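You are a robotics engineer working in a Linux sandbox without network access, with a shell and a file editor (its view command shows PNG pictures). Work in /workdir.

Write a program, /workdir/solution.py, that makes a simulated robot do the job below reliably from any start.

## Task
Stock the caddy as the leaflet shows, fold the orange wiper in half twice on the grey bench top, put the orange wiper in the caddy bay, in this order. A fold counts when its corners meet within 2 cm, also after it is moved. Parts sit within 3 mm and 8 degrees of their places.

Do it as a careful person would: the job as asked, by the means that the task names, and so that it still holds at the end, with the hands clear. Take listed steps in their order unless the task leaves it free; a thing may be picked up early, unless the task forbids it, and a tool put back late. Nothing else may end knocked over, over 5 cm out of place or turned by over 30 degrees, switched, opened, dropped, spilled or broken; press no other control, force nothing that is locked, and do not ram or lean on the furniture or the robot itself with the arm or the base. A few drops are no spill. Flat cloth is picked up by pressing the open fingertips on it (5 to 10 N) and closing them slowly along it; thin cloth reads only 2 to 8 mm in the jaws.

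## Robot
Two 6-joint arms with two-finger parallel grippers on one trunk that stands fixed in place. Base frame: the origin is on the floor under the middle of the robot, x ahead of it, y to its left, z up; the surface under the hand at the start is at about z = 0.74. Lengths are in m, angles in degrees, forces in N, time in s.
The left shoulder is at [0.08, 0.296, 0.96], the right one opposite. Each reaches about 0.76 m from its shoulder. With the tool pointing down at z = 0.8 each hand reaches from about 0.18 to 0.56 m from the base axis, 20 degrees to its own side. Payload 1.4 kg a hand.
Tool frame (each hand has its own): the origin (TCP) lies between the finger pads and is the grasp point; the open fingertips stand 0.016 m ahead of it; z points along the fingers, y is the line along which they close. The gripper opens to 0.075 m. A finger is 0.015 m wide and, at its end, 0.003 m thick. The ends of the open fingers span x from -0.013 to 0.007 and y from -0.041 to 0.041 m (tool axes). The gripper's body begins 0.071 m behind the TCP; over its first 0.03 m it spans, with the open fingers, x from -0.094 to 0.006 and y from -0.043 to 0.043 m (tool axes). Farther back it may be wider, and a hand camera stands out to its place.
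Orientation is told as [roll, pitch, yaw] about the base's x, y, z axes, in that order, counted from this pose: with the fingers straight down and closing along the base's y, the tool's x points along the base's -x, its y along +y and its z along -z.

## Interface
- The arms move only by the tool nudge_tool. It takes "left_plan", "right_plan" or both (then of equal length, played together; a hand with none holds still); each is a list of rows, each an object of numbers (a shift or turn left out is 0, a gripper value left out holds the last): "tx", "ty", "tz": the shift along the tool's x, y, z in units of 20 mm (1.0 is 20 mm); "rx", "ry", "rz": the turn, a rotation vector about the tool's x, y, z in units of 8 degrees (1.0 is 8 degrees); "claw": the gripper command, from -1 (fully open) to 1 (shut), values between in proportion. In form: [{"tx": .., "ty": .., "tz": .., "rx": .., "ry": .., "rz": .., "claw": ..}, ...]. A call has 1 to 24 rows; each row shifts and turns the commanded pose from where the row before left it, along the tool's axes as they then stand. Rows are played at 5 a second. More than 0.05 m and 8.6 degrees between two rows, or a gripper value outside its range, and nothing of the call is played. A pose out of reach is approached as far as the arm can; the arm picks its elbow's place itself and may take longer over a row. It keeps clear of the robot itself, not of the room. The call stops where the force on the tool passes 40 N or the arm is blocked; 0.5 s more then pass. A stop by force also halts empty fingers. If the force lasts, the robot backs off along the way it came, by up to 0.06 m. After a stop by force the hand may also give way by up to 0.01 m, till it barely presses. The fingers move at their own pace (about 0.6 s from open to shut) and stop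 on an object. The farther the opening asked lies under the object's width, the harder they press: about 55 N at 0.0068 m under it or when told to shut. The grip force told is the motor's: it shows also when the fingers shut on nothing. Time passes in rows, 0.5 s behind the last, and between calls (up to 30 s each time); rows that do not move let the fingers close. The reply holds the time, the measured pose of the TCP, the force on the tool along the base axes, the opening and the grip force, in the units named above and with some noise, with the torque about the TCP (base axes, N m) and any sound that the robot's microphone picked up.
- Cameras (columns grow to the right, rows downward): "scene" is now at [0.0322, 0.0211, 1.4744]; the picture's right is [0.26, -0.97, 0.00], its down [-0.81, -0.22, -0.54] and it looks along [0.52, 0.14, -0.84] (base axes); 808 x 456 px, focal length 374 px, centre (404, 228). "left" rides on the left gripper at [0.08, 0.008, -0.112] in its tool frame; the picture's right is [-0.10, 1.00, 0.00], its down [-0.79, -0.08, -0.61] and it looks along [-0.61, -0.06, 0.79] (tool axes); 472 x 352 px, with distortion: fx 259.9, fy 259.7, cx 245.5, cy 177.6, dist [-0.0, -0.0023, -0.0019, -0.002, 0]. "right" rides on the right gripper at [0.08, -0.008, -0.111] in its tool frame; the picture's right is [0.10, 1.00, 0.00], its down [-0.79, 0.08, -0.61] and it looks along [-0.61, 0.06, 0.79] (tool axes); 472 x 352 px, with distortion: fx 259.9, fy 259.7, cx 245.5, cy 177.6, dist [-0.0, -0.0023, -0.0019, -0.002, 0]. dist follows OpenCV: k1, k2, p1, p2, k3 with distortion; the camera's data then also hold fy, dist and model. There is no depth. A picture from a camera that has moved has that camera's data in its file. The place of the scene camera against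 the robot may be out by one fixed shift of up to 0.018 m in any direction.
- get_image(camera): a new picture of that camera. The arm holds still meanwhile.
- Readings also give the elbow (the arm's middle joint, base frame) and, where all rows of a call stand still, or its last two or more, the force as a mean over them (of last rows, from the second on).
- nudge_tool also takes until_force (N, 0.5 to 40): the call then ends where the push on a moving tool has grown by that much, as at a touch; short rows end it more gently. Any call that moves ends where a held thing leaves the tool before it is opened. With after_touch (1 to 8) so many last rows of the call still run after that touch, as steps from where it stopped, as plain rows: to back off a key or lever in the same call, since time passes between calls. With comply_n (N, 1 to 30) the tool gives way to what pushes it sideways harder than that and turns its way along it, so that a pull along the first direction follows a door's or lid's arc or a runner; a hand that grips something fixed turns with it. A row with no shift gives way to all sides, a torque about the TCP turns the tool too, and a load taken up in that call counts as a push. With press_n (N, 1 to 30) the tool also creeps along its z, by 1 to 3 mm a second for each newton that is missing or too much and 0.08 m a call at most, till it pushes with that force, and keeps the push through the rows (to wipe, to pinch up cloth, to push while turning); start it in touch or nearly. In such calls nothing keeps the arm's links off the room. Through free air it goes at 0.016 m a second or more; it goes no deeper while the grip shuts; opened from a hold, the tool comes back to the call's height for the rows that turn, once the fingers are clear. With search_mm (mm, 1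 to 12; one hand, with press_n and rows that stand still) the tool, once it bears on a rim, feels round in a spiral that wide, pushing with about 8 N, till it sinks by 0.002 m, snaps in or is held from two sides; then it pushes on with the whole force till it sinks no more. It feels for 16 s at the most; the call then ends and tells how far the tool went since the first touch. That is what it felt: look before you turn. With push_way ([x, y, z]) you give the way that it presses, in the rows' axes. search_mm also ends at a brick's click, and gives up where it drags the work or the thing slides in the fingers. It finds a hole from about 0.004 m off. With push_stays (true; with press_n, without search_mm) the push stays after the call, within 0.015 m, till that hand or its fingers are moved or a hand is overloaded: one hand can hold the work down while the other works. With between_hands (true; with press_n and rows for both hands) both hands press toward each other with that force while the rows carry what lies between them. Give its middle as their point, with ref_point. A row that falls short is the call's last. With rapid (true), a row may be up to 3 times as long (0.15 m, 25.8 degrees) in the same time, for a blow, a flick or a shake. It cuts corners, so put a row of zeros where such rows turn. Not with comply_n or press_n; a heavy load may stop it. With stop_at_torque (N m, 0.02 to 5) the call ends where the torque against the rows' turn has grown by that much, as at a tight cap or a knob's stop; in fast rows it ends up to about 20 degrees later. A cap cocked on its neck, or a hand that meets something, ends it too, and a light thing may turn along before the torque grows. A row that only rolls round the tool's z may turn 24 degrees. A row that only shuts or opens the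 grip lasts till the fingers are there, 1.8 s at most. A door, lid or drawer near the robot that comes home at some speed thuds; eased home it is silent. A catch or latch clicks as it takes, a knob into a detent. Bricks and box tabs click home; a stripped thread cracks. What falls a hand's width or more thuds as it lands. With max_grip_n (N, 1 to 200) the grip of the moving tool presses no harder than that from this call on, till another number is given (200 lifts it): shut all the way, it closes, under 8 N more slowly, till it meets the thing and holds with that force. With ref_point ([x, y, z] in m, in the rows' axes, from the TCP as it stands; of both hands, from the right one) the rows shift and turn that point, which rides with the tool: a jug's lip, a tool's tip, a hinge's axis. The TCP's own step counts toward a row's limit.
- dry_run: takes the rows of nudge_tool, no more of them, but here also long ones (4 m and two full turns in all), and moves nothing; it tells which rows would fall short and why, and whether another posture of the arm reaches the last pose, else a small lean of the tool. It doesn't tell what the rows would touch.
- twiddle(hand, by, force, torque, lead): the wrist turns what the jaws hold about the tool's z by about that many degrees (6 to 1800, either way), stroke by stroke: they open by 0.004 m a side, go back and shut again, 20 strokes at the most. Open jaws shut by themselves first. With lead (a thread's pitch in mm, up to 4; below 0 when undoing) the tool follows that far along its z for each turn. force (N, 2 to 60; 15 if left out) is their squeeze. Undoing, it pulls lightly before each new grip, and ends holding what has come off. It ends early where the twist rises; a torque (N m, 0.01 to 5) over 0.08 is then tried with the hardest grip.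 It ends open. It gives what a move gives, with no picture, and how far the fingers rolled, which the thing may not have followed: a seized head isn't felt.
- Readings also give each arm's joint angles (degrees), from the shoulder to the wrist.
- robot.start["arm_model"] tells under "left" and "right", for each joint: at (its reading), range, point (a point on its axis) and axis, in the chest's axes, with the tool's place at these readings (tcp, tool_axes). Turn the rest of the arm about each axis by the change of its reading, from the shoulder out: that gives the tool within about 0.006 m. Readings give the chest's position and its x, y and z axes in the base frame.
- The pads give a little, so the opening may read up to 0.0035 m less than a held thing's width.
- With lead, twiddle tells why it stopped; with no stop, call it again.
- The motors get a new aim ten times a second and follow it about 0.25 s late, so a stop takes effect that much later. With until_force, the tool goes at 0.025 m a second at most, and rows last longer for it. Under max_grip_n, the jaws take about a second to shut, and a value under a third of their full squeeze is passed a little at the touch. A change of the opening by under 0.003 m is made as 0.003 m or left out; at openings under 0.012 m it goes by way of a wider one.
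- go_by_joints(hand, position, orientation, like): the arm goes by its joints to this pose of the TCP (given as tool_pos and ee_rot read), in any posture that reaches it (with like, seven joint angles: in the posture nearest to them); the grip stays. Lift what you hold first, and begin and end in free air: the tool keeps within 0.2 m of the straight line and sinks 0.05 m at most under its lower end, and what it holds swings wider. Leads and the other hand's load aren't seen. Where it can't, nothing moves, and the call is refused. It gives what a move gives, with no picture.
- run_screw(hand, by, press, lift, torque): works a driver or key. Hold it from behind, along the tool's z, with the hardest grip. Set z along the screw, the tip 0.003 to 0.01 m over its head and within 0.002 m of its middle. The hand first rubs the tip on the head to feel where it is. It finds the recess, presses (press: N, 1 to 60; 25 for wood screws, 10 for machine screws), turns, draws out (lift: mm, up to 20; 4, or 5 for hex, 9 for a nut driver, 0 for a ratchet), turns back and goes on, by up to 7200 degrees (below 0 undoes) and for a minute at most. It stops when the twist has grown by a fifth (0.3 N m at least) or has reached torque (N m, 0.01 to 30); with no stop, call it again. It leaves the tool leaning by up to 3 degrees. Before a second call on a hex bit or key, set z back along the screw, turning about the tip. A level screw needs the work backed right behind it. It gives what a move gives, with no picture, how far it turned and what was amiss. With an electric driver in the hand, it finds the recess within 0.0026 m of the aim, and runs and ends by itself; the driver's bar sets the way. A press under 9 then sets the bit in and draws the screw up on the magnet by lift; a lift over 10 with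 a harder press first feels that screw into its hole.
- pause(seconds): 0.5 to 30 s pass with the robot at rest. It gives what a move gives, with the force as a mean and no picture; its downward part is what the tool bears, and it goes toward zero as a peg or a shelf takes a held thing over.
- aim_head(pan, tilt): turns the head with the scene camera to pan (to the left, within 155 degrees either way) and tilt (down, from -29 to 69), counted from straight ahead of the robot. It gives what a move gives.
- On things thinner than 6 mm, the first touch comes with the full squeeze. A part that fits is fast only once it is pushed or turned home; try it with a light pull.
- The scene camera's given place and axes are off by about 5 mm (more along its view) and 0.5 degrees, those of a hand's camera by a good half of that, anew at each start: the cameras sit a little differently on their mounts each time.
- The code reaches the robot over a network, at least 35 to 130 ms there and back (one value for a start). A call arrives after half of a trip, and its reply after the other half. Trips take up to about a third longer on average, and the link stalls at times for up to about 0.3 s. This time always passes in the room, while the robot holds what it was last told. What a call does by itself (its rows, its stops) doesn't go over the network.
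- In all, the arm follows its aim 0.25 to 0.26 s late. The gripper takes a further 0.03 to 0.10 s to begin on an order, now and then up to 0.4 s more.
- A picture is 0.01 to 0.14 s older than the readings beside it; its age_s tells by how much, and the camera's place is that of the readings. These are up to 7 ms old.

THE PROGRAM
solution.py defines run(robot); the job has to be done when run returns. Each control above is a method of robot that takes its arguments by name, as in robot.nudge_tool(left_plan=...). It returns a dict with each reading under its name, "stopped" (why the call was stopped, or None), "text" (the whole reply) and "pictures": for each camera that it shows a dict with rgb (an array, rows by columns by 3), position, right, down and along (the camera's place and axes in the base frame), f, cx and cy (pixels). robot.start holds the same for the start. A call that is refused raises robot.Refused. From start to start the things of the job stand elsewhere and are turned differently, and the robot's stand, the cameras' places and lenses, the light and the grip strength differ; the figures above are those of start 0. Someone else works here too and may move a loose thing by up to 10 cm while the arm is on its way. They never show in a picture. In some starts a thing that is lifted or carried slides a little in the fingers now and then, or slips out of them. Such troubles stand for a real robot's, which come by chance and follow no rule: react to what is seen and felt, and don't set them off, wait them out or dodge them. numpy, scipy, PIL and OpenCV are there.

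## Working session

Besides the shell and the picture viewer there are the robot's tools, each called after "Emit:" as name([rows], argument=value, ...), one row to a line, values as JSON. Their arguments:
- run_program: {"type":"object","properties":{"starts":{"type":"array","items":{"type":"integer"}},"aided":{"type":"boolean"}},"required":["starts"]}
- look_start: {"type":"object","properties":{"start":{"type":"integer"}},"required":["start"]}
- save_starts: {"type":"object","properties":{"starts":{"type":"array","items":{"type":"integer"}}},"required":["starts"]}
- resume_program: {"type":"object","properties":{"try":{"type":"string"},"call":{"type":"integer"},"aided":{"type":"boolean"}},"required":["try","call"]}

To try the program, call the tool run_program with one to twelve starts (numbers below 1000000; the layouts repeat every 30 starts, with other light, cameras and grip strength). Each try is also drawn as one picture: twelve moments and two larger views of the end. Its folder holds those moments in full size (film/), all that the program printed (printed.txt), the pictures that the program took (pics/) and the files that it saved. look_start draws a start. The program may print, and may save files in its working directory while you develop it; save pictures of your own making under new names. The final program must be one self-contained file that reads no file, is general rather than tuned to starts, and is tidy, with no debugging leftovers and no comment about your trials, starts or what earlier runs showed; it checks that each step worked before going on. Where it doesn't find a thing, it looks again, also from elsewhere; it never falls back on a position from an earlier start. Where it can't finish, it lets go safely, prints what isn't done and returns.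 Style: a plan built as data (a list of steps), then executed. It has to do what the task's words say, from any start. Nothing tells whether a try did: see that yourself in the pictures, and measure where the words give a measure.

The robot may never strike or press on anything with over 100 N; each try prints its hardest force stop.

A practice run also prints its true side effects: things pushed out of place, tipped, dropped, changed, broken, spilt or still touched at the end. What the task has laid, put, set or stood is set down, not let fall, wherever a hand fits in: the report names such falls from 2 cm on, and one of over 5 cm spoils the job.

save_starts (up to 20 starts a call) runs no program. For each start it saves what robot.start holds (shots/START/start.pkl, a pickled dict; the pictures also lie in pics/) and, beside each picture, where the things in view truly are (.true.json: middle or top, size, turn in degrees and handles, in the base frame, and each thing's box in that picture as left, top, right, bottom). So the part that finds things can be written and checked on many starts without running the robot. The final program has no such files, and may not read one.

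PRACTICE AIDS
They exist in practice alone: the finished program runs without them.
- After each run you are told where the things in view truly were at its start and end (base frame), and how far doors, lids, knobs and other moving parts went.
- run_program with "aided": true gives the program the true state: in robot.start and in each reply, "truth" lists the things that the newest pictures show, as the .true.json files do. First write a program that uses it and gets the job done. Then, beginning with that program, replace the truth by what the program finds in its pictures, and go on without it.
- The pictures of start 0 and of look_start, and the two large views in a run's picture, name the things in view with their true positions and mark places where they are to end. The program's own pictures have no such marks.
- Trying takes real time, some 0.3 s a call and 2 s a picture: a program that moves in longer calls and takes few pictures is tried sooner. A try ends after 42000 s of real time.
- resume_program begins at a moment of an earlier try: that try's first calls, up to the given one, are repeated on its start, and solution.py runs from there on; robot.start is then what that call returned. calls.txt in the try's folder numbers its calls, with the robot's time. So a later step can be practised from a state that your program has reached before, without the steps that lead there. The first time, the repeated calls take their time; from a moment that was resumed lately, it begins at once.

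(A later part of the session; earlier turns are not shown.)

```bash
cd /workdir/dev; cat > src/40_room.py <<'E'
# ---------------------------------------------------------------- keeping clear

# Balls along an arm: shares of shoulder, elbow and the two wrist points, and the radius.
ARM_BALLS = np.array([(1 - s, s, 0, 0, 0.05) for s in (0.4, 0.7, 1.0)]
                     + [(0, 1 - s, s, 0, 0.045) for s in (0.2, 0.4, 0.6, 0.8, 1.0)] + [(0, 0, 0.3, 0.7, 0.042)])
TRUNK = (-0.3, -0.42, 0.86), (0.12, 0.42, 0.92)
TWEAKS = np.array(list(product(range(-70, 71, 10), range(-70, 71, 10), (-30, 0, 30))), float)


def other(hand):
    return "left" if hand == "right" else "right"


def box_distance(points, low, high):
    outside = np.maximum(np.subtract(low, points), points - high)
    return np.linalg.norm(np.maximum(outside, 0), axis=-1) + np.minimum(outside.max(-1), 0)


def arm_balls(hand, points, axes, opening):
    """Middles and radii of balls that fill hand and arm at these tool points and axes."""
    balls = hand_balls(hand, opening)
    joints = arm_points(hand, solve_arm(hand, points, axes)[0])
    middles = [points[..., None, :] + balls[:, :3] @ np.swapaxes(axes, -1, -2), ARM_BALLS[:, :4] @ joints]
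    return np.concatenate(middles, -2), np.r_[balls[:, 3], ARM_BALLS[:, 4]]


def balls_at(hand, pose, opening=0.04):
    return arm_balls(hand, pose[:3, 3], pose[:3, :3], opening)


def balls_apart(balls, others):
    """The least gap between each of many sets of balls and one other set."""
    (middles, radii), (other_middles, other_radii) = balls, others
    gaps = (cdist(middles.reshape(-1, 3), other_middles) - other_radii).min(1)
    return (gaps.reshape(middles.shape[:-1]) - radii).min(-1)


@dataclass
class Room:
    """What stands on and around the bench."""

    caddy: np.ndarray
    front: float
    wall: float
    leaflet: tuple
    parts: dict = field(default_factory=dict)

    def distance(self, points, but=None):
        """How far points are from everything other than the bench top."""
        local = carry(np.linalg.inv(self.caddy), points)
        outer = box_distance(local, np.r_[-CADDY_HALF, 0], np.r_[CADDY_HALF, DECK_Z])
        bay = box_distance(local - BAY_MIDDLE, (-BAY_HALF, -BAY_HALF, 0), (BAY_HALF, BAY_HALF, 2))
        gaps = [np.maximum(outer, -bay), self.wall - points[..., 1], box_distance(points, *self.leaflet),
                box_distance(points, *TRUNK)]
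        return np.min(gaps + [part.distance(points) for kind, part in self.parts.items() if kind != but], 0)

    def clearance(self, balls, but=None):
        """The least gap that balls leave; the fingers' small ones may come down to the bench."""
        middles, radii = balls
        above = np.where(radii > 0.0075, middles[..., 2] - BENCH_Z, np.inf)
        return (np.minimum(self.distance(middles, but), above) - radii).min(-1)


def crowding(gaps, wanted):
    """A cost that is nothing at the wanted gap and steep toward no gap."""
    return 30 * (np.maximum(wanted - gaps, 0) / wanted) ** 2 + 300 * (gaps < 0.15 * wanted)


def plan_track(room, hand, wishes, others, opening, free_end=True):
    """Poses that keep the wished fingertip places, turned as little as reach and clearance need.

    The first wish is where the hand is; others lists the other arm's balls at each wish.
    """
    turns = Rotation.from_rotvec(TWEAKS, degrees=True).as_matrix()
    changes = cdist(TWEAKS, TWEAKS, "sqeuclidean") / 20**2
    sizes = (TWEAKS**2).sum(1) / 35**2
    total, layers = np.where(sizes > 0, np.inf, 0), []
    for wish, beside in zip(wishes[1:], others[1:]):
        axes = turns @ wish[:3, :3]
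        points = carry(wish, FINGER_END) - axes @ FINGER_END
        fits = in_reach(hand, points, axes, spare=0.012, room=6)
        costs = sizes + 2000 + 5000 * np.maximum(0.012 - solve_arm(hand, points, axes)[1], 0)
        if fits.any():
            balls = arm_balls(hand, points[fits], axes[fits], opening)
            costs[fits] = (sizes[fits] + crowding(room.clearance(balls), 0.02)
                           + crowding(balls_apart(balls, beside), 0.04))
        through = total[:, None] + changes
        layers.append((through.argmin(0), points, axes))
        total = through.min(0) + costs
    choice, track = total.argmin() if free_end else sizes.argmin(), []
    dbg('track', hand, len(wishes), round(total[choice], 1))  #dbg
    for before, points, axes in reversed(layers):
        track.insert(0, pose_of(points[choice], axes[choice]))
        choice = before[choice]
    return track


def follow(rig, room, wishes, free_end=True, **options):
    """Lead one hand or both through equally many wished poses."""
    count = len(next(iter(wishes.values())))
    tracks = {hand: [arm.pose] + list(wishes.get(hand, [arm.pose] * count)) for hand, arm in rig.arms.items()}
    for hand in wishes:
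        beside = [balls_at(other(hand), pose) for pose in tracks[other(hand)]]
        opening = max(rig.arms[hand].opening, options.get("opening") or 0)
        tracks[hand][1:] = plan_track(room, hand, tracks[hand], beside, opening, free_end)
    stopped = rig.move_together({hand: tracks[hand][1:] for hand in wishes}, **options)
    behind = max(gap(rig.arms[hand].pose, tracks[hand][-1])[0] for hand in wishes)
    if stopped or behind > 0.03:
        raise Trouble(f"a move was cut short ({stopped or 'out of reach'})")


def turning(hand, start, end, share):
    """Axes part of the way between two poses, going round by the side that the wrist allows."""
    twists = [Rotation.from_euler("z", twist_of(hand, pose) + heading_of(pose[:3, 3] - arm_root(hand)), degrees=True)
              for pose in (start, end)]
    first, last = (twist_of(hand, pose) + heading_of(pose[:3, 3] - arm_root(hand)) for pose in (start, end))
    upright = [pose_of([0, 0, 0], pose[:3, :3] @ twist.as_matrix()) for pose, twist in zip((start, end), twists)]
    twist = Rotation.from_euler("z", -(first + share * (last - first)), degrees=True)
    return blend(*upright, share)[:3, :3] @ twist.as_matrix()


def twist_of(hand, pose):
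    """How far the tool is turned about its fingers from facing away from the shoulder."""
    x, z = pose[:3, 0], pose[:3, 2]
    upright = x + x[2] / (1 - z[2]) * (z - UP)
    return wrapped(heading_of(-upright) - heading_of(pose[:3, 3] - arm_root(hand)))


def at_tip(tip, axes):
    return pose_of(tip - axes @ FINGER_END, axes)


def arch(hand, start, end, height, count=8):
    """Wished poses that rise to a height, cross over and come down."""
    first, last = carry(start, FINGER_END), carry(end, FINGER_END)
    tops = [at_height(tip, max(tip[2], height)) for tip in (first, last)]
    shares = np.linspace(0, 1, count - 1)
    return [at_tip(tops[0] + share * (tops[1] - tops[0]), turning(hand, start, end, share)) for share in shares] + [end]


def travel(rig, room, goals, height=BENCH_Z + 0.13, **options):
    ways = {hand: arch(hand, rig.arms[hand].pose, goal, height) for hand, goal in goals.items()}
    follow(rig, room, ways, free_end=False, **options)


E
python3 - <<'E'
s=open('src/00_head.py').read()
s=s.replace("from scipy.spatial.transform","from scipy.spatial.distance import cdist\nfrom scipy.spatial.transform")
open('src/00_head.py','w').write(s)
s=open('src/10_arm.py').read()
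s=s.replace("CAMERA_PLACE = ","FINGER_END = np.array([0.0, 0.0, 0.016])\nCAMERA_PLACE = ")
open('src/10_arm.py','w').write(s)
s=open('src/40_room.py').read()
old=s[s.index('def turning'):s.index('def at_tip')]
new='''def heading_for(hand, pose):
    """The tool's heading if it were stood upright, counted from the way that its arm points."""
    x, z = pose[:3, 0], pose[:3, 2]
    radial = heading_of(pose[:3, 3] - arm_root(hand))
    return radial + wrapped(heading_of(-x - x[2] / (1 - z[2]) * (z - UP)) - radial)


def turning(hand, start, end, share):
    """Axes part of the way between two poses, going round by the side that the wrist allows."""
    first, last = heading_for(hand, start), heading_for(hand, end)
    untwisted = blend(start @ turn_about_z(first), end @ turn_about_z(last), share)
    return (untwisted @ turn_about_z(-first - share * (last - first)))[:3, :3]


'''
s=s.replace(old,new)
open('src/40_room.py','w').write(s)
s=open('src/00_head.py').read()
s=s.replace('''def six_of(pose):''','''def turn_about_z(angle):
    return small_motion([0, 0, 0, 0, 0, np.radians(angle)])


def six_of(pose):''')
open('src/00_head.py','w').write(s)
E
cp src/60_wiper.py old_wiper.py
cat > src/60_wiper.py <<'E'
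# ---------------------------------------------------------------- seeing the wiper

WIPER_SIDE = 0.30
WIPER_Z = BENCH_Z + 0.002
WIPER_CHART = Chart((0.10, -0.85), (0.90, 0.40), 0.001)


def wiper_cover(view):
    """For each pixel the share that the wiper takes up; None if no large orange patch is seen."""
    red, green, blue = np.moveaxis(view.smooth + 5, -1, 0)
    orange = (red > 2.0 * blue) & (red > 1.45 * green) & (green > 1.15 * blue)
    core = largest_patch(ndimage.binary_opening(orange, np.ones((5, 5))))
    if core.sum() < 250:
        return None
    warm = view.rgb[..., 0] - view.rgb[..., 2]
    usual = blurred(warm * core, 4) / np.maximum(blurred(core, 4), 1e-6)
    usual = np.where(ndimage.binary_dilation(core, iterations=12), usual, np.inf)
    return np.where(core, 1, np.clip(warm / np.maximum(usual, 0.5 * np.median(warm[core])), 0, 1)).astype(np.float32)


class Outline:
    """The wiper's outline as if it all lay at one height, counter-clockwise from above."""

    def __init__(self, view, z=WIPER_Z):
        cover = wiper_cover(view)
        if cover is None:
            raise Trouble("the wiper is not seen")
        pixels = view.project(WIPER_CHART.points(z))
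        mask = (view.sample(pixels, blurred(cover, 0.5)) > 0.5) & view.inside(pixels, 0)
        self.mask = ndimage.binary_fill_holes(largest_patch(mask))
        if not self.mask.any():
            raise Trouble("the wiper is not on the bench")
        border = cv2.findContours(self.mask.astype(np.uint8), cv2.RETR_EXTERNAL, cv2.CHAIN_APPROX_NONE)[0][0]
        places = WIPER_CHART.place(border[:, 0, ::-1])
        self.points = np.c_[places, np.full(len(places), z)]
        self.area = self.mask.sum() * WIPER_CHART.cell**2
        self.middle = at_height(WIPER_CHART.place(np.argwhere(self.mask).mean(0)), z)

    def farthest(self, heading):
        return self.points[(self.points @ level(heading)).argmax()]

    def sharpness(self):
        """At each point: 0 where the outline is straight, 1 at a right angle."""
        return 2 - 4 * WIPER_CHART.read(blurred(self.mask, 12), self.points)

    @cached_property
    def depth(self):
        return ndimage.distance_transform_edt(self.mask) * WIPER_CHART.cell


# ---------------------------------------------------------------- handling the wiper

PINCH_OPENING = 0.036


@dataclass
class Pinch:
    """Two fingertip places on the cloth: the outer one is swept to the inner one."""

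    inner: np.ndarray
    outer: np.ndarray
    heading: float
    cost: float = 0.0

    def moved(self, motion):
        return Pinch(carry(motion, self.inner), carry(motion, self.outer), self.heading + heading_of(motion[:3, 0]))

    @property
    def middle(self):
        return (self.inner + self.outer) / 2


def tip_of(pose):
    """The lowest point between the fingertips."""
    return carry(pose, FINGER_END + [np.clip(-0.1 * pose[2, 0], 0, 0.007), 0, 0])


def pinch_poses(room, hand, pinch):
    """Poses with level jaws that put the fingertips on a pinch's places, each with its cost."""
    leans = np.arange(-20, 56, 5.0)
    axes = tool_axes(pinch.heading, leans)
    points = pinch.middle - axes @ FINGER_END - axes[:, :, 0] * np.clip(leans / 600, 0, 0.007)[:, None]
    fits = in_reach(hand, points, axes, spare=0.015, room=8) & in_reach(hand, points + 0.03 * UP, axes, spare=0.005)
    costs = (leans / 25) ** 2 + crowding(room.clearance(arm_balls(hand, points, axes, PINCH_OPENING)), 0.015)
    return [(costs[k], pose_of(points[k], axes[k])) for k in np.flatnonzero(fits & (costs < 100))]


def pinches_near(outline, corner, toward, inset=0.008, opening=None):
    """For each heading the pinch nearest to a corner that has both fingertips on the cloth.

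    Those cost least that close along the line to the point toward.
    """
    places = Chart(corner - 0.06, corner + 0.06, 0.002).points(WIPER_Z).reshape(-1, 3)
    line = unit(at_height(toward - corner, 0))
    for heading in np.arange(-180, 180, 7.5):
        apart = level(heading + 90) * ((opening or PINCH_OPENING) / 2 + 0.0015)
        apart *= 1 if apart @ line > 0 else -1
        inside = np.minimum(*(WIPER_CHART.read(outline.depth, places + side * apart) for side in (-1, 1)))
        costs = np.linalg.norm(places - corner, axis=1) + 5 * np.maximum(inset - inside, 0)
        place = places[costs.argmin()]
        yield Pinch(place + apart, place - apart, heading, costs.min() / 0.01 + 6 * (1 - unit(apart) @ line))


def choose_pinches(room, candidates, motion=None):
    """The cheapest pinch and pose for each hand that keep the arms apart, also once moved."""
    options = {}
    for hand, pinches in candidates.items():
        options[hand] = []
        for pinch in pinches:
            stages = [pinch] if motion is None else [pinch, pinch.moved(motion)]
            for choice in product(*(sorted(pinch_poses(room, hand, each), key=lambda o: o[0])[::2] for each in stages)):
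                options[hand].append((pinch.cost + sum(cost for cost, _ in choice), pinch, [pose for _, pose in choice]))
        options[hand] = sorted(options[hand], key=lambda option: option[0])[:60]
    for choice in sorted(product(*options.values()), key=lambda choice: sum(option[0] for option in choice)):
        stages = zip(*([balls_at(hand, pose) for pose in option[2]] for hand, option in zip(options, choice)))
        if len(choice) == 1 or all(balls_apart(*stage) > 0.03 for stage in stages):
            dbg('chosen', [(round(c, 1), p.heading, p.inner, [round(np.degrees(np.arcsin(-q[2, 0]))) for q in ps]) for c, p, ps in choice])  #dbg
            return {hand: option[1:] for hand, option in zip(options, choice)}
    raise Trouble("the hands cannot take the wiper where it lies")


def touch_down(rig, poses):
    """From just above these poses, lower the fingertips until they touch."""
    above = {hand: shifted(pose, 0.010 * UP) for hand, pose in poses.items()}
    rig.move_together({hand: [pose] for hand, pose in above.items()}, step=0.02)
    rig.settle(above, within=0.002, tries=2)
    for hand in poses:
        rig.push(hand, -0.03 * UP, step=0.005, until_force=3)
        dbg('touch', hand, tip_of(rig.arms[hand].pose) - tip_of(poses[hand]), rig.arms[hand].force)  #dbg


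def take_pinches(rig, room, choice, force=8):
    """Press the fingertips on the cloth and close them along it; returns the jaws' openings."""
    poses = {hand: stages[0] for hand, (_, stages) in choice.items()}
    travel(rig, room, {hand: shifted(pose, 0.03 * UP) for hand, pose in poses.items()}, opening=PINCH_OPENING)
    touch_down(rig, poses)
    for hand, (pinch, _) in choice.items():
        rig.look(hand)  #dbg
        rig.sweep(hand, PINCH_OPENING, 0, unit(pinch.inner - pinch.outer) * PINCH_OPENING / 2, force)
        dbg('pinched', hand, tip_of(rig.arms[hand].pose) - pinch.inner, rig.arms[hand].force, rig.arms[hand].opening)  #dbg
        rig.look(hand)  #dbg
    return {hand: rig.arms[hand].opening for hand in choice}


def tips(rig, hands=SIDE):
    return {hand: tip_of(rig.arms[hand].pose) for hand in hands}


def lead_wiper(rig, room, tracks, ends=None, step=0.025, **options):
    """Lead fingertips along equally long lists of points while the hands turn toward end poses."""
    wishes = {}
    for hand, track in tracks.items():
        start = rig.arms[hand].pose
        shares = np.arange(1, len(track) + 1) / len(track)
        wishes[hand] = [at_tip(point, turning(hand, start, ends[hand] if ends else start, share))
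                        for point, share in zip(track, shares)]
    follow(rig, room, wishes, step=step, **options)
    if any(rig.arms[hand].opening < 0.0008 for hand in tracks):
        raise Trouble("the wiper slipped out of the fingers")


def let_go(rig, room, hands, opening=0.03):
    rig.play({hand: [rig.arms[hand].command] for hand in hands}, opening=opening, rest=1)
    travel(rig, room, {hand: park_pose(hand) for hand in hands})


E
python3 - <<'E'
s=open('src/10_arm.py').read()
old=s[s.index('    def settle('):s.index('    def swing(')]
new='''    def settle(self, poses, within=0.001, tries=4):
        """Lead the commands past poses until friction lets the hands come to them."""
        goals = {hand: self.arms[hand].as_read(pose) for hand, pose in poses.items()}
        for _ in range(tries):
            ways = {hand: [self.arms[hand].command @ between(self.arms[hand].read, goal)]
                    for hand, goal in goals.items() if (np.array(gap(self.arms[hand].read, goal)) > (within, 0.7)).any()}
            if ways:
                self.play(ways)

    def set_jaws(self, hand, opening, **options):
        self.push(hand, 0, opening=opening, **options)
        return self.arms[hand].opening

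    def sweep(self, hand, start, end, by, force):
        """Move the fingers slowly between two openings and shift the hand while it presses down."""
        arm = self.arms[hand]
        count = int(abs(end - start) / 0.0035)
        shift = dict(zip(("tx", "ty", "tz"), (by @ arm.read[:3, :3] / count / 0.02).tolist()))
        rows = [{}] * 3 + [{"claw": claw_for(opening), **shift} for opening in np.linspace(start, end, count + 1)[1:]]
        reply = self.robot.nudge_tool(**{f"{hand}_plan": rows + [{}] * 2}, press_n=force,
                                      push_way=(-arm.read[2, :3]).tolist())
        self.take(reply)
        dbg_move(self, hand, reply, {})  #dbg
        arm.command = arm.read

'''
s=s.replace(old,new)
open('src/10_arm.py','w').write(s)
s=open('dbg.py').read()
s+='''def dev_room(caddy):
    cx,cy=caddy[:2,3]
    return Room(caddy,cx-0.19,cy+0.385,((cx+0.235,cy-0.36,0.7),(cx+0.5,cy+0.22,1.06)),{k:Part(k,at_height(carry(caddy,k.socket),BAY_Z)) for k in KINDS})
'''
open('dbg.py','w').write(s)
E
cat > c4.py <<'E'
def line(a,b,n): return a+(np.asarray(b)-a)*np.linspace(0,1,n+1)[1:,None]
def lift_and_lay(rig,room,ends,span,mid_y,x_far,length=0.29,drag=0.09):
    t=tips(rig); m0=(t['left']+t['right'])/2; h0=heading_of(t['left']-t['right'])
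    top=np.array([x_far+drag,mid_y,BENCH_Z+length+0.02]); S=np.linspace(0,1,9)[1:]
    M=m0+(top-m0)*np.c_[S**2,S**2,np.minimum(1.3*S,1)]; D=level(h0+wrapped(90-h0)*np.clip(2*S-1,0,1))*span/2
    lead_wiper(rig,room,{'left':M+D,'right':M-D},ends,step=0.03,rest=2)
    rig.look('scene'); W('hanging'); dbg([(a.opening,a.force) for a in rig.arms.values()])
    end=np.array([max(x_far-length+0.04,0.22),mid_y,0]); end[2]=BENCH_Z+max(0.06,np.sqrt(max((length-0.01)**2-(x_far-end[0])**2,0))*0.6)
    M=line(top,end,8); D=level(90)*span/2
    lead_wiper(rig,room,{'left':M+D,'right':M-D},ends)
def fold(rig,room,o,corners,inward,left_y,x_far,unpinch):
    width=np.linalg.norm(corners['left']-corners['right']); turn=wrapped(180-inward)
    goal=np.array([x_far,left_y,WIPER_Z]); motion=pose_of(goal)@turn_about_z(turn)@pose_of(-corners['left'])
    choice=choose_pinches(room,{h:list(pinches_near(o,corners[h],corners[other(h)])) for h in SIDE},motion)
    dbg(take_pinches(rig,room,choice)); W('pinched')
    span=np.linalg.norm(choice['left'][0].inner-choice['right'][0].inner)-0.004
    lift_and_lay(rig,room,{h:c[1][1] for h,c in choice.items()},span,left_y-width/2,x_far)
    o=Outline(rig.look('scene')); W('laid'); rig.look('left'); rig.look('right')
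    T={'left':o.farthest(40),'right':o.farthest(-40)}; dbg('targets',T)
    turn=wrapped(heading_of(T['left']-T['right'])-heading_of(corners['left']-corners['right']))
    final={h:choice[h][0].moved(pose_of(T[h])@turn_about_z(turn)@pose_of(-corners[h])) for h in SIDE}
    sel=choose_pinches(room,{h:[final[h]] for h in SIDE}); poses={h:shifted(sel[h][1][0],final[h].inner-final[h].middle) for h in SIDE}
    away=level(heading_of(T['left']-T['right'])-90); t=tips(rig); tr={}
    for h in SIDE:
        peak=final[h].inner-away*0.142+UP*0.142
        tr[h]=np.r_[line(t[h],peak,4),line(peak,final[h].inner+UP*0.02,5)]
    lead_wiper(rig,room,tr,poses,step=0.02)
    rig.look('scene'); W('over')
    touch_down(rig,poses); W('down')
    for h in SIDE:
        rig.look(h)
        if unpinch: rig.sweep(h,0.003,PINCH_OPENING,final[h].middle-final[h].inner,3)
        else: rig.set_jaws(h,PINCH_OPENING)
        rig.look(h)
    travel(rig,room,{h:park_pose(h) for h in SIDE})
    o=Outline(rig.look('scene')); W('folded'); return o
def run(robot):
    rig,caddy=dev_setup(robot,park=False); room=dev_room(caddy); cx,cy=caddy[:2,3]
    ends={h:a.pose for h,a in rig.arms.items()}; ly=cy-0.16
    lift_and_lay(rig,room,ends,0.225,ly-0.15,0.47)
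    let_go(rig,room,SIDE); o=Outline(rig.look('scene')); W('flat')
    c={'left':o.farthest(45),'right':o.farthest(-45)}
    o=fold(rig,room,o,c,heading_of(c['left']-c['right'])+90,ly,0.46,True)
E
python3 build.py c4.py 25; python3 - <<'E'
from lib import *
import time
room=dev_room(caddy_pose(.498,.055,0))
for h,y in (('left',-0.11),('right',-0.38)):
    for hd in (-30,0,30):
        p=Pinch(np.array([0.51,y,WIPER_Z]),np.array([0.51,y,WIPER_Z]),hd); print(h,hd,[(round(c,1),round(np.degrees(np.arcsin(-q[2,0])))) for c,q in pinch_poses(room,h,p)])
a=tool_pose([0.51,-0.11,0.79],0,35); b=tool_pose([0.51,-0.38,0.79],0,0)
t=time.time(); w=[park_pose('left')]+arch('left',park_pose('left'),a,0.87); tr=plan_track(room,'left',w,[balls_at('right',b)]*len(w),0.04,False); print(time.time()-t)
for q in tr: print(q[:3,3],joints_at('left',q))
E
```

```text
left -30 [(np.float64(2.0), 35), (np.float64(4.3), 40)]
left 0 [(np.float64(2.6), 40), (np.float64(3.2), 45), (np.float64(8.0), 50)]
left 30 []
right -30 [(np.float64(0.0), -5), (np.float64(0.0), 0), (np.float64(0.0), 5), (np.float64(0.2), 10), (np.float64(0.4), 15), (np.float64(0.6), 20), (np.float64(1.0), 25), (np.float64(1.4), 30), (np.float64(2.0), 35), (np.float64(2.6), 40), (np.float64(3.2), 45), (np.float64(8.0), 50)]
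right 0 [(np.float64(0.0), 0), (np.float64(0.0), 5), (np.float64(0.2), 10), (np.float64(0.4), 15), (np.float64(0.6), 20), (np.float64(1.0), 25), (np.float64(1.4), 30), (np.float64(2.0), 35), (np.float64(2.6), 40), (np.float64(3.2), 45), (np.float64(8.0), 50)]
right 30 [(np.float64(0.0), -5), (np.float64(0.0), 0), (np.float64(0.0), 5), (np.float64(0.2), 10), (np.float64(0.4), 15), (np.float64(0.6), 20), (np.float64(1.0), 25), (np.float64(1.4), 30), (np.float64(2.0), 35), (np.float64(2.6), 40), (np.float64(3.2), 45), (np.float64(8.0), 50)]
track left 9 2066.2
0.3047676086425781
[0.28 0.29 1.14] [  5.253  -40.504  106.7926  58.8248  94.301    3.0187]
[0.3182 0.2233 1.0973] [ 26.3415 -30.8398 111.8793  50.3829 110.3688  17.0716]
[0.3565 0.1567 1.0545] [ 35.4513 -15.8376 110.7594  42.6082 115.6761  25.3302]
[0.3948 0.09   1.0117] [ 40.2415   1.7388 103.0243  37.8814 117.1807  30.8976]
[0.4332 0.0233 0.9689] [ 43.1343  20.6597  88.1874  38.1521 117.0346  34.9879]
[ 0.4716 -0.0433  0.926 ] [ 45.048   42.0894  63.3329  45.3882 116.0363  38.1579]
[ 0.5079 -0.11    0.8813] [ 48.6229  62.2063  39.5398  44.7887 122.0457  38.7541]
[ 0.51 -0.11  0.79] [ 46.3965  83.5242  13.76    56.9396 114.541   40.6985]
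```

Emit:
resume_program(try="013_start25", call=60, aided=true)

```text
start 25: the program crashed; ended at 152 s after 24 calls; force stops 0; side effects: press wiper is still touched; picture: runs/014_start25/film.png
truly, at the start (base frame, m): oil bottle middle [0.507, 0.265, 0.784], turned -85.0 degrees; spirit bottle middle [0.41, 0.229, 0.778], turned -69.0 degrees; grease pot middle [0.462, 0.385, 0.764], turned 4.0 degrees; polish bottle middle [0.58, 0.252, 0.774], turned -128.0 degrees; swab tube middle [0.555, 0.142, 0.78], turned 46.0 degrees; brass brush middle [0.453, 0.217, 0.781], turned -90.0 degrees; go gauge middle [0.301, 0.254, 0.773], turned -85.0 degrees; loupe middle [0.197, 0.29, 0.761], turned 62.0 degrees; no-go gauge middle [0.254, 0.328, 0.773], turned -67.0 degrees; bristle brush middle [0.225, 0.215, 0.781], turned -93.0 degrees; orange wiper middle [0.373, -0.197, 0.763], its own corners [[0.375, -0.222, 0.741], [0.304, -0.263, 0.741], [0.411, -0.177, 0.748], [0.425, -0.092, 0.741]], 23% lying open; grey bench top top [0.498, -0.16, 0.74], turned -90.0 degrees; caddy bay top [0.298, 0.055, 0.744], turned -90.0 degrees; care caddy middle [0.348, 0.055, 0.752], turned -90.0 degrees; leaflet middle [0.707, -0.02, 0.873], turned -88.0 degrees
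truly, at the end (base frame, m): oil bottle middle [0.507, 0.265, 0.784], turned -85.0 degrees; spirit bottle middle [0.41, 0.229, 0.778], turned -69.0 degrees; grease pot middle [0.462, 0.385, 0.764], turned 4.0 degrees; polish bottle middle [0.58, 0.252, 0.774], turned -128.0 degrees; swab tube middle [0.555, 0.142, 0.78], turned 46.0 degrees; brass brush middle [0.453, 0.217, 0.781], turned -90.0 degrees; no-go gauge middle [0.254, 0.328, 0.773], turned -67.0 degrees; orange wiper middle [0.309, -0.236, 0.76], its own corners [[0.435, -0.081, 0.741], [0.223, -0.142, 0.813], [0.24, -0.343, 0.796], [0.45, -0.372, 0.743]], 77% lying open; grey bench top top [0.498, -0.16, 0.74], turned -90.0 degrees; caddy bay top [0.298, 0.055, 0.744], turned -90.0 degrees; care caddy middle [0.348, 0.055, 0.752], turned -90.0 degrees
Traceback (most recent call last):
  File "solution.py", line 1485, in run
    _run(Rec(robot))
    ~~~~^^^^^^^^^^^^
  File "solution.py", line 1481, in run
    o=fold(rig,room,o,c,heading_of(c['left']-c['right'])+90,ly,0.46,True)
  File "solution.py", line 1460, in fold
    sel=choose_pinches(room,{h:[final[h]] for h in SIDE}); poses={h:shifted(sel[h][1][0],final[h].inner-final[h].middle) for h in SIDE}
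  File "solution.py", line 1330, in choose_pinches
    raise Trouble("the hands cannot take the wiper where it lies")
<run_path>.Trouble: the hands cannot take the wiper where it lies
```

```bash
cd /workdir/dev; cat > L.sh <<'E'
#!/bin/bash
# L.sh RUN [cols] [scale] [lo] [hi] [filter]
cd /workdir/dev; grep -v "] track .* [0-9]\{1,2\}\.[0-9]$" ../runs/$1/log.txt | sed 's/np.float64//g; s/array//g' | cut -c1-230; python3 mv.py $1 ${4:-0} ${5:-999} ${2:-5} ${3:-1} $6
E
chmod +x L.sh; ./L.sh 014_start25
```

```text
[350s c2 t110.4] wiper hanging [[0.55, -0.143, 1.007], [0.573, -0.157, 0.818], [0.522, -0.387, 0.791], [0.572, -0.363, 1.051]] 0.17 1.069 sides [0.226 0.191 0.237 0.266]
[350s c2 t110.4] [(0.0024, ([-0.69, -0.77, -0.23])), (0.0024, ([-1.28,  0.63, -1.01]))]
[375s c6 t123.0] wiper flat [[0.237, -0.134, 0.743], [0.393, -0.105, 0.755], [0.429, -0.391, 0.741], [0.22, -0.404, 0.743]] 0.71 0.781 sides [0.271 0.159 0.288 0.209]
[375s c6 t123.0] chosen [((5.0), (-7.5), ([ 0.3875, -0.1533,  0.742 ]), [20, 30]), ((2.6), (0.0), ([ 0.414 , -0.3445,  0.742 ]), [0, 0])]
[387s c11 t133.6] touch left [-0.0002  0.0002  0.003 ] [0.  0.5 1. ]
[391s c12 t135.2] touch right [ 0.0014 -0.0007 -0.0015] [-0.3 -0.2  0.8]
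[401s c14 t138.8] pinched left [0.0051 0.0021 0.0014] [-1.13  3.07  7.92] 0.0016
[415s c17 t142.5] pinched right [ 0.0028 -0.0125 -0.0038] [ 0.15 -1.52  8.11] 0.0019
[416s c18 t142.5] {'left': 0.0016, 'right': 0.0019}
[416s c18 t142.5] wiper pinched [[0.242, -0.135, 0.742], [0.393, -0.14, 0.751], [0.428, -0.37, 0.741], [0.223, -0.405, 0.743]] 0.68 0.779 sides [0.271 0.151 0.232 0.208]
[429s c20 t147.3] wiper hanging [[0.494, -0.132, 0.741], [0.548, -0.161, 1.003], [0.561, -0.351, 1.025], [0.559, -0.368, 0.764]] 0.2 1.045 sides [0.246 0.269 0.191 0.262]
[429s c20 t147.3] [(0.0016, ([ 0.63, -0.48,  0.29])), (0.0019, ([-1.78, -0.05, -1.29]))]
[442s c22 t152.1] wiper laid [[0.437, -0.095, 0.741], [0.222, -0.147, 0.813], [0.231, -0.349, 0.796], [0.44, -0.386, 0.743]] 0.77 0.835 sides [0.291 0.232 0.202 0.219]
[443s c24 t152.1] targets {'left': ([ 0.365, -0.264,  0.742]), 'right': ([ 0.422, -0.384,  0.742])}
```

View /workdir/view/v.png

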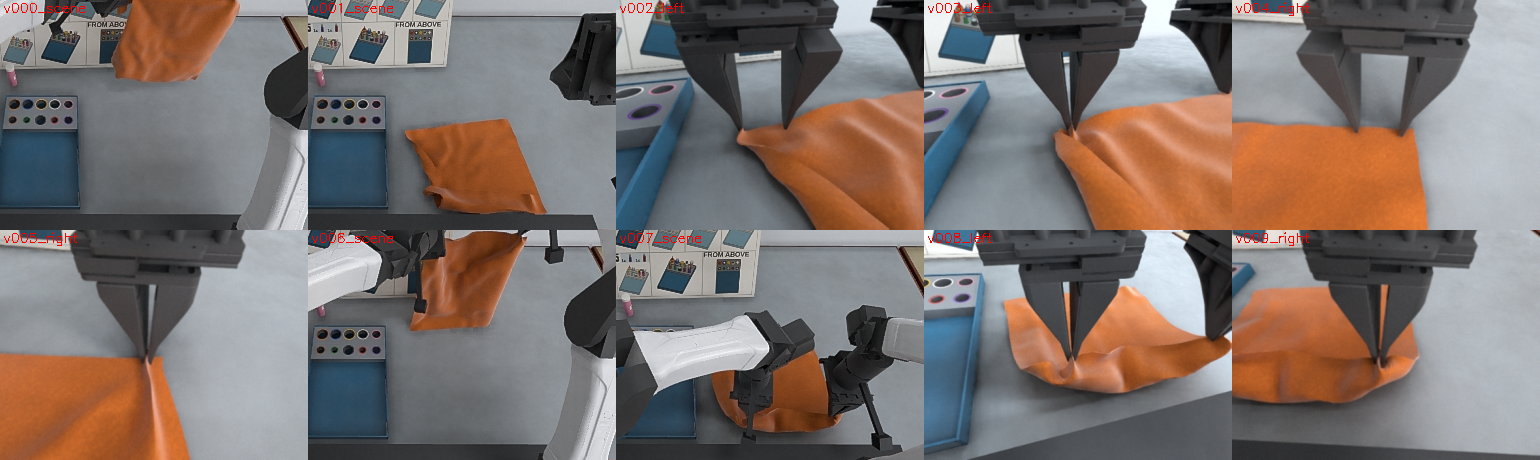

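```bash
cd /workdir/dev; sed -n 60,70p ../runs/014_start25/calls.txt; python3 - <<'E'
s=open('src/40_room.py').read()
s=s.replace('''def follow(rig, room, wishes, free_end=True, **options):
    """Lead one hand or both through equally many wished poses."""''','''def follow(rig, room, wishes, free_end=True, in_sight=(), **options):
    """Lead one hand or both through equally many wished poses; at the end some points may have to be in sight."""''')
s=s.replace('''        opening = max(rig''','''        for point in in_sight:
            sight = np.linspace(point, HEAD_EYE, 30)[2:20]
            beside[-1] = np.r_[beside[-1][0], sight], np.r_[beside[-1][1], np.zeros(len(sight))]
        opening = max(rig''')
s=s.replace("TWEAKS = ","HEAD_EYE = np.array([0.03, 0.01, 1.47])\nTWEAKS = ",1)
open('src/40_room.py','w').write(s)
s=open('c4.py').read()
s=s.replace('''    M=line(top,end,8); D=level(90)*span/2
    lead_wiper(rig,room,{'left':M+D,'right':M-D},ends)''','''    M=line(top,end,8); D=level(90)*span/2
    lead_wiper(rig,room,{'left':M+D,'right':M-D},ends,in_sight=[np.array([x_far,mid_y+k*(span/2+0.04),WIPER_Z]) for k in (-1,0,1)])''')
s=s.replace('''    lift_and_lay(rig,room,ends,0.225,ly-0.15,0.47)
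    let_go(rig,room,SIDE); o=''','''    o=''')
s=s.replace("ly,0.46,True)","""ly,0.46,True)
    c={'left':o.farthest(135),'right':o.farthest(45)}; d=o.farthest(-45)-c['right']
    o=fold(rig,room,o,c,heading_of(d),ly-0.03,0.46,True)""")
open('c4.py','w').write(s)
E
python3 build.py c4.py 25; python3 -c "
from lib import *
print(load_view('../runs/014_start25/v001_scene.pkl').eye)"
```

```text
60 104.8 s get_image
61 110.4 s nudge_tool
62 110.4 s get_image
63 116.5 s nudge_tool
64 117.7 s nudge_tool
65 123.0 s nudge_tool
66 123.1 s get_image
67 129.3 s nudge_tool
68 130.3 s nudge_tool
69 131.3 s nudge_tool
70 132.1 s nudge_tool
[ 0.0334 -0.0066  1.474 ]
```

Emit:
resume_program(try="014_start25", call=65, aided=true)

```text
start 25: the program crashed; ended at 123 s after 1 calls; force stops 0; side effects: none; picture: runs/015_start25/film.png
truly, at the start (base frame, m): oil bottle middle [0.507, 0.265, 0.784], turned -85.0 degrees; spirit bottle middle [0.41, 0.229, 0.778], turned -69.0 degrees; grease pot middle [0.462, 0.385, 0.764], turned 4.0 degrees; polish bottle middle [0.58, 0.252, 0.774], turned -128.0 degrees; swab tube middle [0.555, 0.142, 0.78], turned 46.0 degrees; brass brush middle [0.453, 0.217, 0.781], turned -90.0 degrees; go gauge middle [0.301, 0.254, 0.773], turned -85.0 degrees; loupe middle [0.197, 0.29, 0.761], turned 62.0 degrees; no-go gauge middle [0.254, 0.328, 0.773], turned -67.0 degrees; bristle brush middle [0.225, 0.215, 0.781], turned -93.0 degrees; orange wiper middle [0.373, -0.197, 0.763], its own corners [[0.375, -0.222, 0.741], [0.304, -0.263, 0.741], [0.411, -0.177, 0.748], [0.425, -0.092, 0.741]], 23% lying open; grey bench top top [0.498, -0.16, 0.74], turned -90.0 degrees; caddy bay top [0.298, 0.055, 0.744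], turned -90.0 degrees; care caddy middle [0.348, 0.055, 0.752], turned -90.0 degrees; leaflet middle [0.707, -0.02, 0.873], turned -88.0 degrees
truly, at the end (base frame, m): oil bottle middle [0.507, 0.265, 0.784], turned -85.0 degrees; spirit bottle middle [0.41, 0.229, 0.778], turned -69.0 degrees; grease pot middle [0.462, 0.385, 0.764], turned 4.0 degrees; polish bottle middle [0.58, 0.252, 0.774], turned -128.0 degrees; swab tube middle [0.555, 0.142, 0.78], turned 46.0 degrees; brass brush middle [0.453, 0.217, 0.781], turned -90.0 degrees; go gauge middle [0.301, 0.254, 0.773], turned -85.0 degrees; loupe middle [0.197, 0.29, 0.761], turned 62.0 degrees; no-go gauge middle [0.254, 0.328, 0.773], turned -67.0 degrees; bristle brush middle [0.225, 0.215, 0.781], turned -93.0 degrees; orange wiper middle [0.288, -0.255, 0.745], its own corners [[0.237, -0.128, 0.743], [0.392, -0.093, 0.755], [0.439, -0.377, 0.741], [0.231, -0.399, 0.743]], 71% lying open; grey bench top top [0.498, -0.16, 0.74], turned -90.0 degrees; caddy bay top [0.298, 0.055, 0.744], turned -90.0 degrees
Traceback (most recent call last):
  File "solution.py", line 1490, in run
    _run(Rec(robot))
    ~~~~^^^^^^^^^^^^
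  File "solution.py", line 1482, in run
    o=Outline(rig.look('scene')); W('flat')
                                  ~^^^^^^^^
  File "solution.py", line 1435, in W
    w=_D.truth['orange wiper']; c=mine(w['own_corners']); dbg('wiper',tag,np.round(c,3).tolist(),w['lies_open'],w['top_z'],'sides',np.round(np.linalg.norm(c-np.roll(c,1,0),axis=1),3)); return c
                                  ~~~~^^^^^^^^^^^^^^^^^^
  File "solution.py", line 1432, in mine
    c=_D.truth['care caddy']; M=_D.caddy@np.linalg.inv(caddy_pose(*c['centre'][:2],c['yaw']+90)); return carry(M,points)
      ~~~~~~~~^^^^^^^^^^^^^^
KeyError: 'care caddy'
```

```bash
cd /workdir/dev; python3 - <<'E'
s=open('dbg.py').read()
s=s.replace("""    c=_D.truth['care caddy']; M=_D.caddy@np.linalg.inv(caddy_pose(*c['centre'][:2],c['yaw']+90)); return carry(M,points)""",
"""    T=_D.truth
    if 'care caddy' in T: c=T['care caddy']; P=caddy_pose(*c['centre'][:2],c['yaw']+90)
    elif 'caddy bay' in T: c=T['caddy bay']; P=caddy_pose(*(c.get('top') or c['centre'])[:2],c['yaw']+90)@pose_of([0.05,0,0])
    else: return np.array(points)
    return carry(_D.caddy@np.linalg.inv(P),points)""")
open('dbg.py','w').write(s)
E
python3 - <<'E'
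import json
print([t for t in json.load(open('/workdir/shots/25/pics/000_scene.true.json'))['things'] if t['name'] in('caddy bay','orange wiper')])
E
python3 build.py c4.py 25
```

```text
[{'name': 'orange wiper', 'centre': [0.373, -0.197, 0.763], 'corners': [[0.469, -0.194, 0.753], [0.425, -0.092, 0.741], [0.299, -0.212, 0.764], [0.304, -0.263, 0.741]], 'top_z': 0.811, 'own_corners': [[0.375, -0.222, 0.741], [0.304, -0.263, 0.741], [0.411, -0.177, 0.748], [0.425, -0.092, 0.741]], 'lies_open': 0.23, 'box': [483, 225, 553, 294]}, {'name': 'caddy bay', 'top': [0.298, 0.055, 0.744], 'size': [0.192, 0.192], 'yaw': -90.0}]
```

Emit:
resume_program(try="014_start25", call=65, aided=true)

```text
start 25: the program crashed; ended at 153 s after 16 calls; force stops 0; side effects: press wiper is still touched; picture: runs/016_start25/film.png
truly, at the start (base frame, m): oil bottle middle [0.507, 0.265, 0.784], turned -85.0 degrees; spirit bottle middle [0.41, 0.229, 0.778], turned -69.0 degrees; grease pot middle [0.462, 0.385, 0.764], turned 4.0 degrees; polish bottle middle [0.58, 0.252, 0.774], turned -128.0 degrees; swab tube middle [0.555, 0.142, 0.78], turned 46.0 degrees; brass brush middle [0.453, 0.217, 0.781], turned -90.0 degrees; go gauge middle [0.301, 0.254, 0.773], turned -85.0 degrees; loupe middle [0.197, 0.29, 0.761], turned 62.0 degrees; no-go gauge middle [0.254, 0.328, 0.773], turned -67.0 degrees; bristle brush middle [0.225, 0.215, 0.781], turned -93.0 degrees; orange wiper middle [0.373, -0.197, 0.763], its own corners [[0.375, -0.222, 0.741], [0.304, -0.263, 0.741], [0.411, -0.177, 0.748], [0.425, -0.092, 0.741]], 23% lying open; grey bench top top [0.498, -0.16, 0.74], turned -90.0 degrees; caddy bay top [0.298, 0.055, 0.744], turned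 -90.0 degrees; care caddy middle [0.348, 0.055, 0.752], turned -90.0 degrees; leaflet middle [0.707, -0.02, 0.873], turned -88.0 degrees
truly, at the end (base frame, m): oil bottle middle [0.507, 0.265, 0.784], turned -85.0 degrees; spirit bottle middle [0.41, 0.229, 0.778], turned -69.0 degrees; polish bottle middle [0.58, 0.252, 0.774], turned -128.0 degrees; swab tube middle [0.555, 0.142, 0.78], turned 46.0 degrees; brass brush middle [0.453, 0.217, 0.781], turned -90.0 degrees; loupe middle [0.197, 0.29, 0.761], turned 62.0 degrees; bristle brush middle [0.225, 0.215, 0.781], turned -93.0 degrees; orange wiper middle [0.35, -0.231, 0.763], its own corners [[0.477, -0.077, 0.741], [0.264, -0.139, 0.818], [0.273, -0.346, 0.82], [0.491, -0.371, 0.742]], 78% lying open; grey bench top top [0.498, -0.16, 0.74], turned -90.0 degrees; care caddy middle [0.348, 0.055, 0.752], turned -90.0 degrees
Traceback (most recent call last):
  File "solution.py", line 1494, in run
    _run(Rec(robot))
    ~~~~^^^^^^^^^^^^
  File "solution.py", line 1488, in run
    o=fold(rig,room,o,c,heading_of(c['left']-c['right'])+90,ly,0.46,True)
  File "solution.py", line 1463, in fold
    lift_and_lay(rig,room,{h:c[1][1] for h,c in choice.items()},span,left_y-width/2,x_far)
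    ~~~~~~~~~~~~^^^^^^^^^^^^^^^^^^^^^^^^^^^^^^^^^^^^^^^^^^^^^^^^^^^^^^^^^^^^^^^^^^^^^^^^^^
  File "solution.py", line 1456, in lift_and_lay
    lead_wiper(rig,room,{'left':M+D,'right':M-D},ends,in_sight=[np.array([x_far,mid_y+k*(span/2+0.04),WIPER_Z]) for k in (-1,0,1)])
    ~~~~~~~~~~^^^^^^^^^^^^^^^^^^^^^^^^^^^^^^^^^^^^^^^^^^^^^^^^^^^^^^^^^^^^^^^^^^^^^^^^^^^^^^^^^^^^^^^^^^^^^^^^^^^^^^^^^^^^^^^^^^^^^
  File "solution.py", line 1372, in lead_wiper
    follow(rig, room, wishes, step=step, **options)
    ~~~~~~^^^^^^^^^^^^^^^^^^^^^^^^^^^^^^^^^^^^^^^^^
  File "solution.py", line 1182, in follow
    raise Trouble(f"a move was cut short ({stopped or 'out of reach'})")
<run_path>.Trouble: a move was cut short (out of reach)
```

```bash
cd /workdir/dev; ./L.sh 016_start25
```

```text
[4s c1 t123.0] wiper flat [[0.237, -0.134, 0.743], [0.393, -0.105, 0.755], [0.429, -0.391, 0.741], [0.22, -0.404, 0.743]] 0.71 0.781 sides [0.271 0.159 0.288 0.209]
[5s c1 t123.0] chosen [((5.3), (-15.0), ([ 0.384 , -0.1538,  0.742 ]), [20, 30]), ((2.6), (0.0), ([ 0.414 , -0.3445,  0.742 ]), [0, 0])]
[18s c6 t134.0] touch left [ 0.0011 -0.0003  0.003 ] [ 0.6 -0.6  1.1]
[22s c7 t135.6] touch right [ 0.0009  0.0006 -0.0016] [ 1.  -0.2  1. ]
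[33s c9 t139.3] pinched left [0.0085 0.0044 0.0015] [-2.05  4.73  7.21] 0.0022
[48s c12 t143.0] pinched right [ 0.0033 -0.0101 -0.004 ] [-0.91 -1.36  7.95] 0.0019
[49s c13 t143.0] {'left': 0.0022, 'right': 0.0019}
[49s c13 t143.0] wiper pinched [[0.248, -0.133, 0.744], [0.397, -0.137, 0.741], [0.435, -0.364, 0.741], [0.234, -0.403, 0.743]] 0.68 0.78 sides [0.27  0.149 0.23  0.204]
[67s c15 t147.7] wiper hanging [[0.509, -0.122, 0.742], [0.554, -0.164, 1.004], [0.567, -0.34, 1.027], [0.527, -0.399, 0.753]] 0.14 1.037 sides [0.278 0.269 0.179 0.283]
[67s c15 t147.7] [(0.0019, ([-0.14,  0.55, -0.33])), (0.0019, ([-0.81, -0.28, -0.53]))]
```

View /workdir/view/v.png

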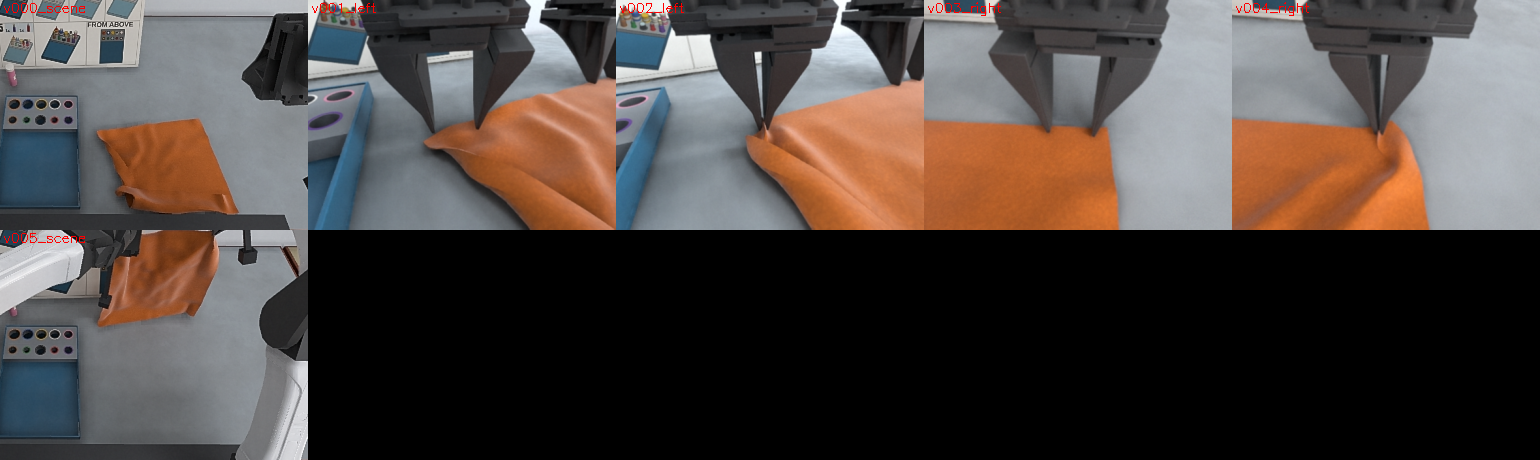

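```bash
cd /workdir/dev; tail -3 ../runs/016_start25/moves.txt | cut -c1-500; tail -3 ../runs/016_start25/log.txt; ls ../runs/016_start25/film
```

```text
c14 t147.7 right at [ 0.5398 -0.3477  1.0468] lag [ 2.1  0.6 16.7] 1.1 F [-0.81 -0.28 -0.53] open 0.0019 {} None []
c16 t152.5 left at [ 0.2513 -0.1435  0.8489] lag [-35.   -6.9 -15.8] 9.5 F [0.7 1.  3.4] open 0.0019 {} None ["left hand out of reach, approached as far as the arm can: row 17 (row 17: the arm would meet the robot's body; short by 0.006 m and 1.0 degrees)"]
c16 t152.5 right at [ 0.246  -0.3445  0.845 ] lag [-26.1  -7.2  -3. ] 2.2 F [ 0.3 -0.2 -0.4] open 0.0019 {} None ["left hand out of reach, approached as far as the arm can: row 17 (row 17: the arm would meet the robot's body; short by 0.006 m and 1.0 degrees)"]
[67s c15 t147.7] [(0.0019, array([-0.14,  0.55, -0.33])), (0.0019, array([-0.81, -0.28, -0.53]))]
[67s c15 t147.7] track left 9 6.6
[67s c15 t147.7] track right 9 0.0
00_118s.png
01_123s.png
02_123s.png
03_130s.png
04_130s.png
05_139s.png
06_139s.png
07_148s.png
08_148s.png
09_148s.png
10_148s.png
11_153s.png
```

View /workdir/runs/016_start25/film.png

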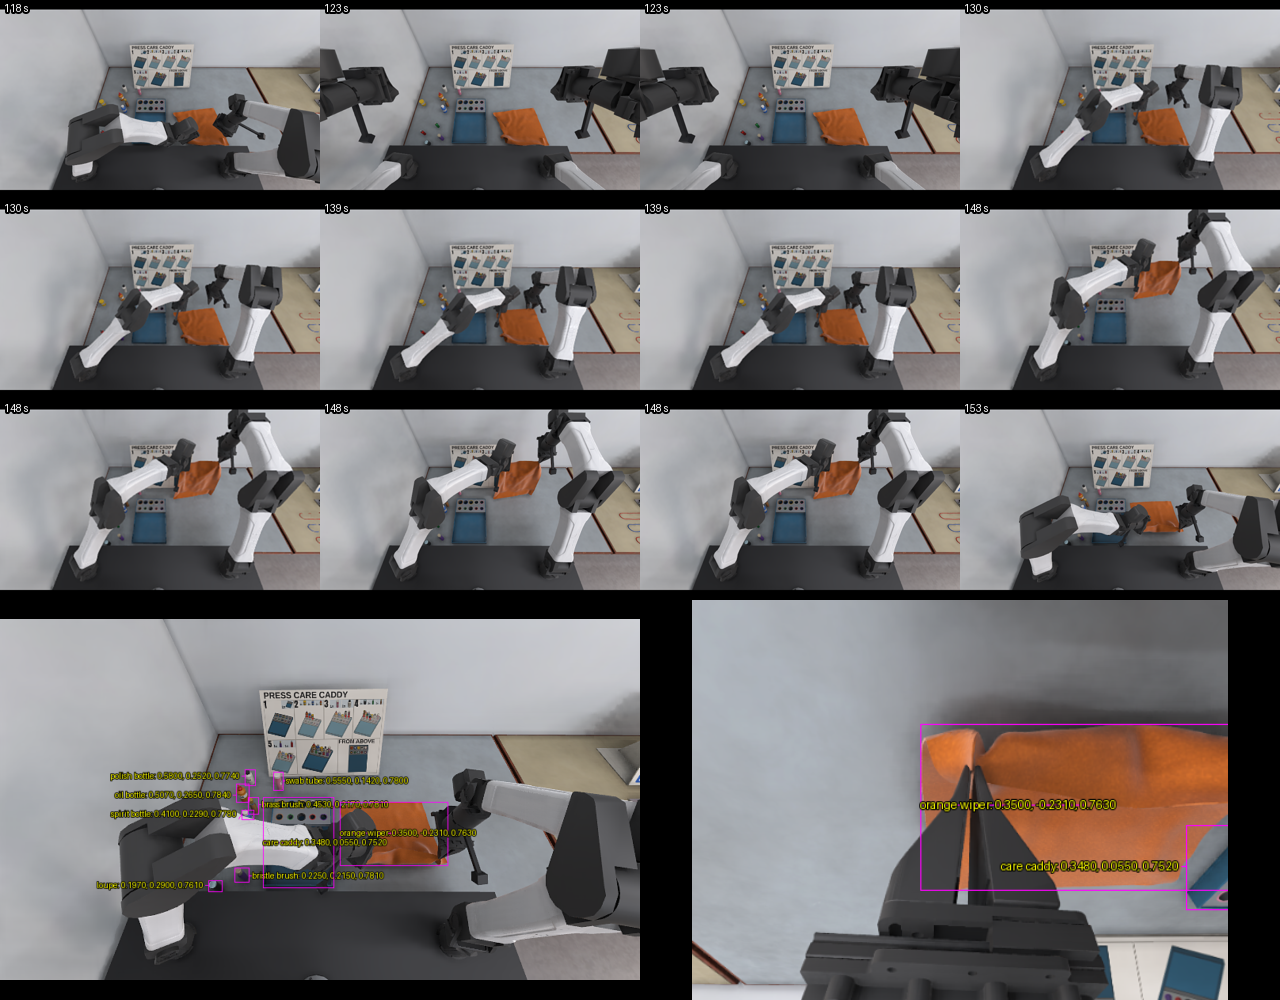

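```bash
cd /workdir/dev; cat > p1.py <<'E'
def run(robot):
    rig=Rig(robot); rig.swing({h:park_pose(h) for h in SIDE}); rg=np.random.default_rng(int(abs(robot.start['right_tool_pos'][0])*1e4)); out=[]
    def rnd(h,lo,hi):
        while True:
            p=tool_pose(rg.uniform(lo,hi),rg.uniform(-150,150),rg.uniform(-20,70),rg.uniform(-40,40))
            if in_reach(h,p[:3,3],p[:3,:3],spare=0.02,room=8) and lowest_of(p)>0.745: return p
    def rows(h,p):
        a=rig.arms[h].command; way=[a,shifted(p,[0.0,0,0])]
        return [row_between(a,p)]
    t0=_time.time()
    while len(out)<700 and _time.time()-t0<330:
        if len(out)%2:
            h=('left','right')[len(out)//2%2]; s=SIDE[h]
            while True:
                p=rnd(h,[0.14,-0.2 if s>0 else -0.5,0.76],[0.33,0.5 if s>0 else 0.2,1.1]); m,r=balls_at(h,p,0.075)
                if -0.02<(box_distance(m,*TRUNK)-r).min()<0.07 and balls_apart((m,r),balls_at(other(h),rig.arms[other(h)].command))>0.08: break
            P={h:p}
        else:
            while True:
                P={'left':rnd('left',[0.3,-0.2,0.76],[0.55,0.1,1.0]),'right':rnd('right',[0.3,-0.3,0.76],[0.55,0.0,1.0])}
                if -0.02<balls_apart(*(balls_at(h,P[h],0.075) for h in SIDE))<0.07: break
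        try: t=robot.dry_run(**{f'{h}_plan':rows(h,p) for h,p in P.items()})['text']
        except robot.Refused as e: t='REF '+str(e)
        out.append((P,t))
    dbg_save('probe',out=out)
E
python3 build.py p1.py
```

```text
(no output)
```

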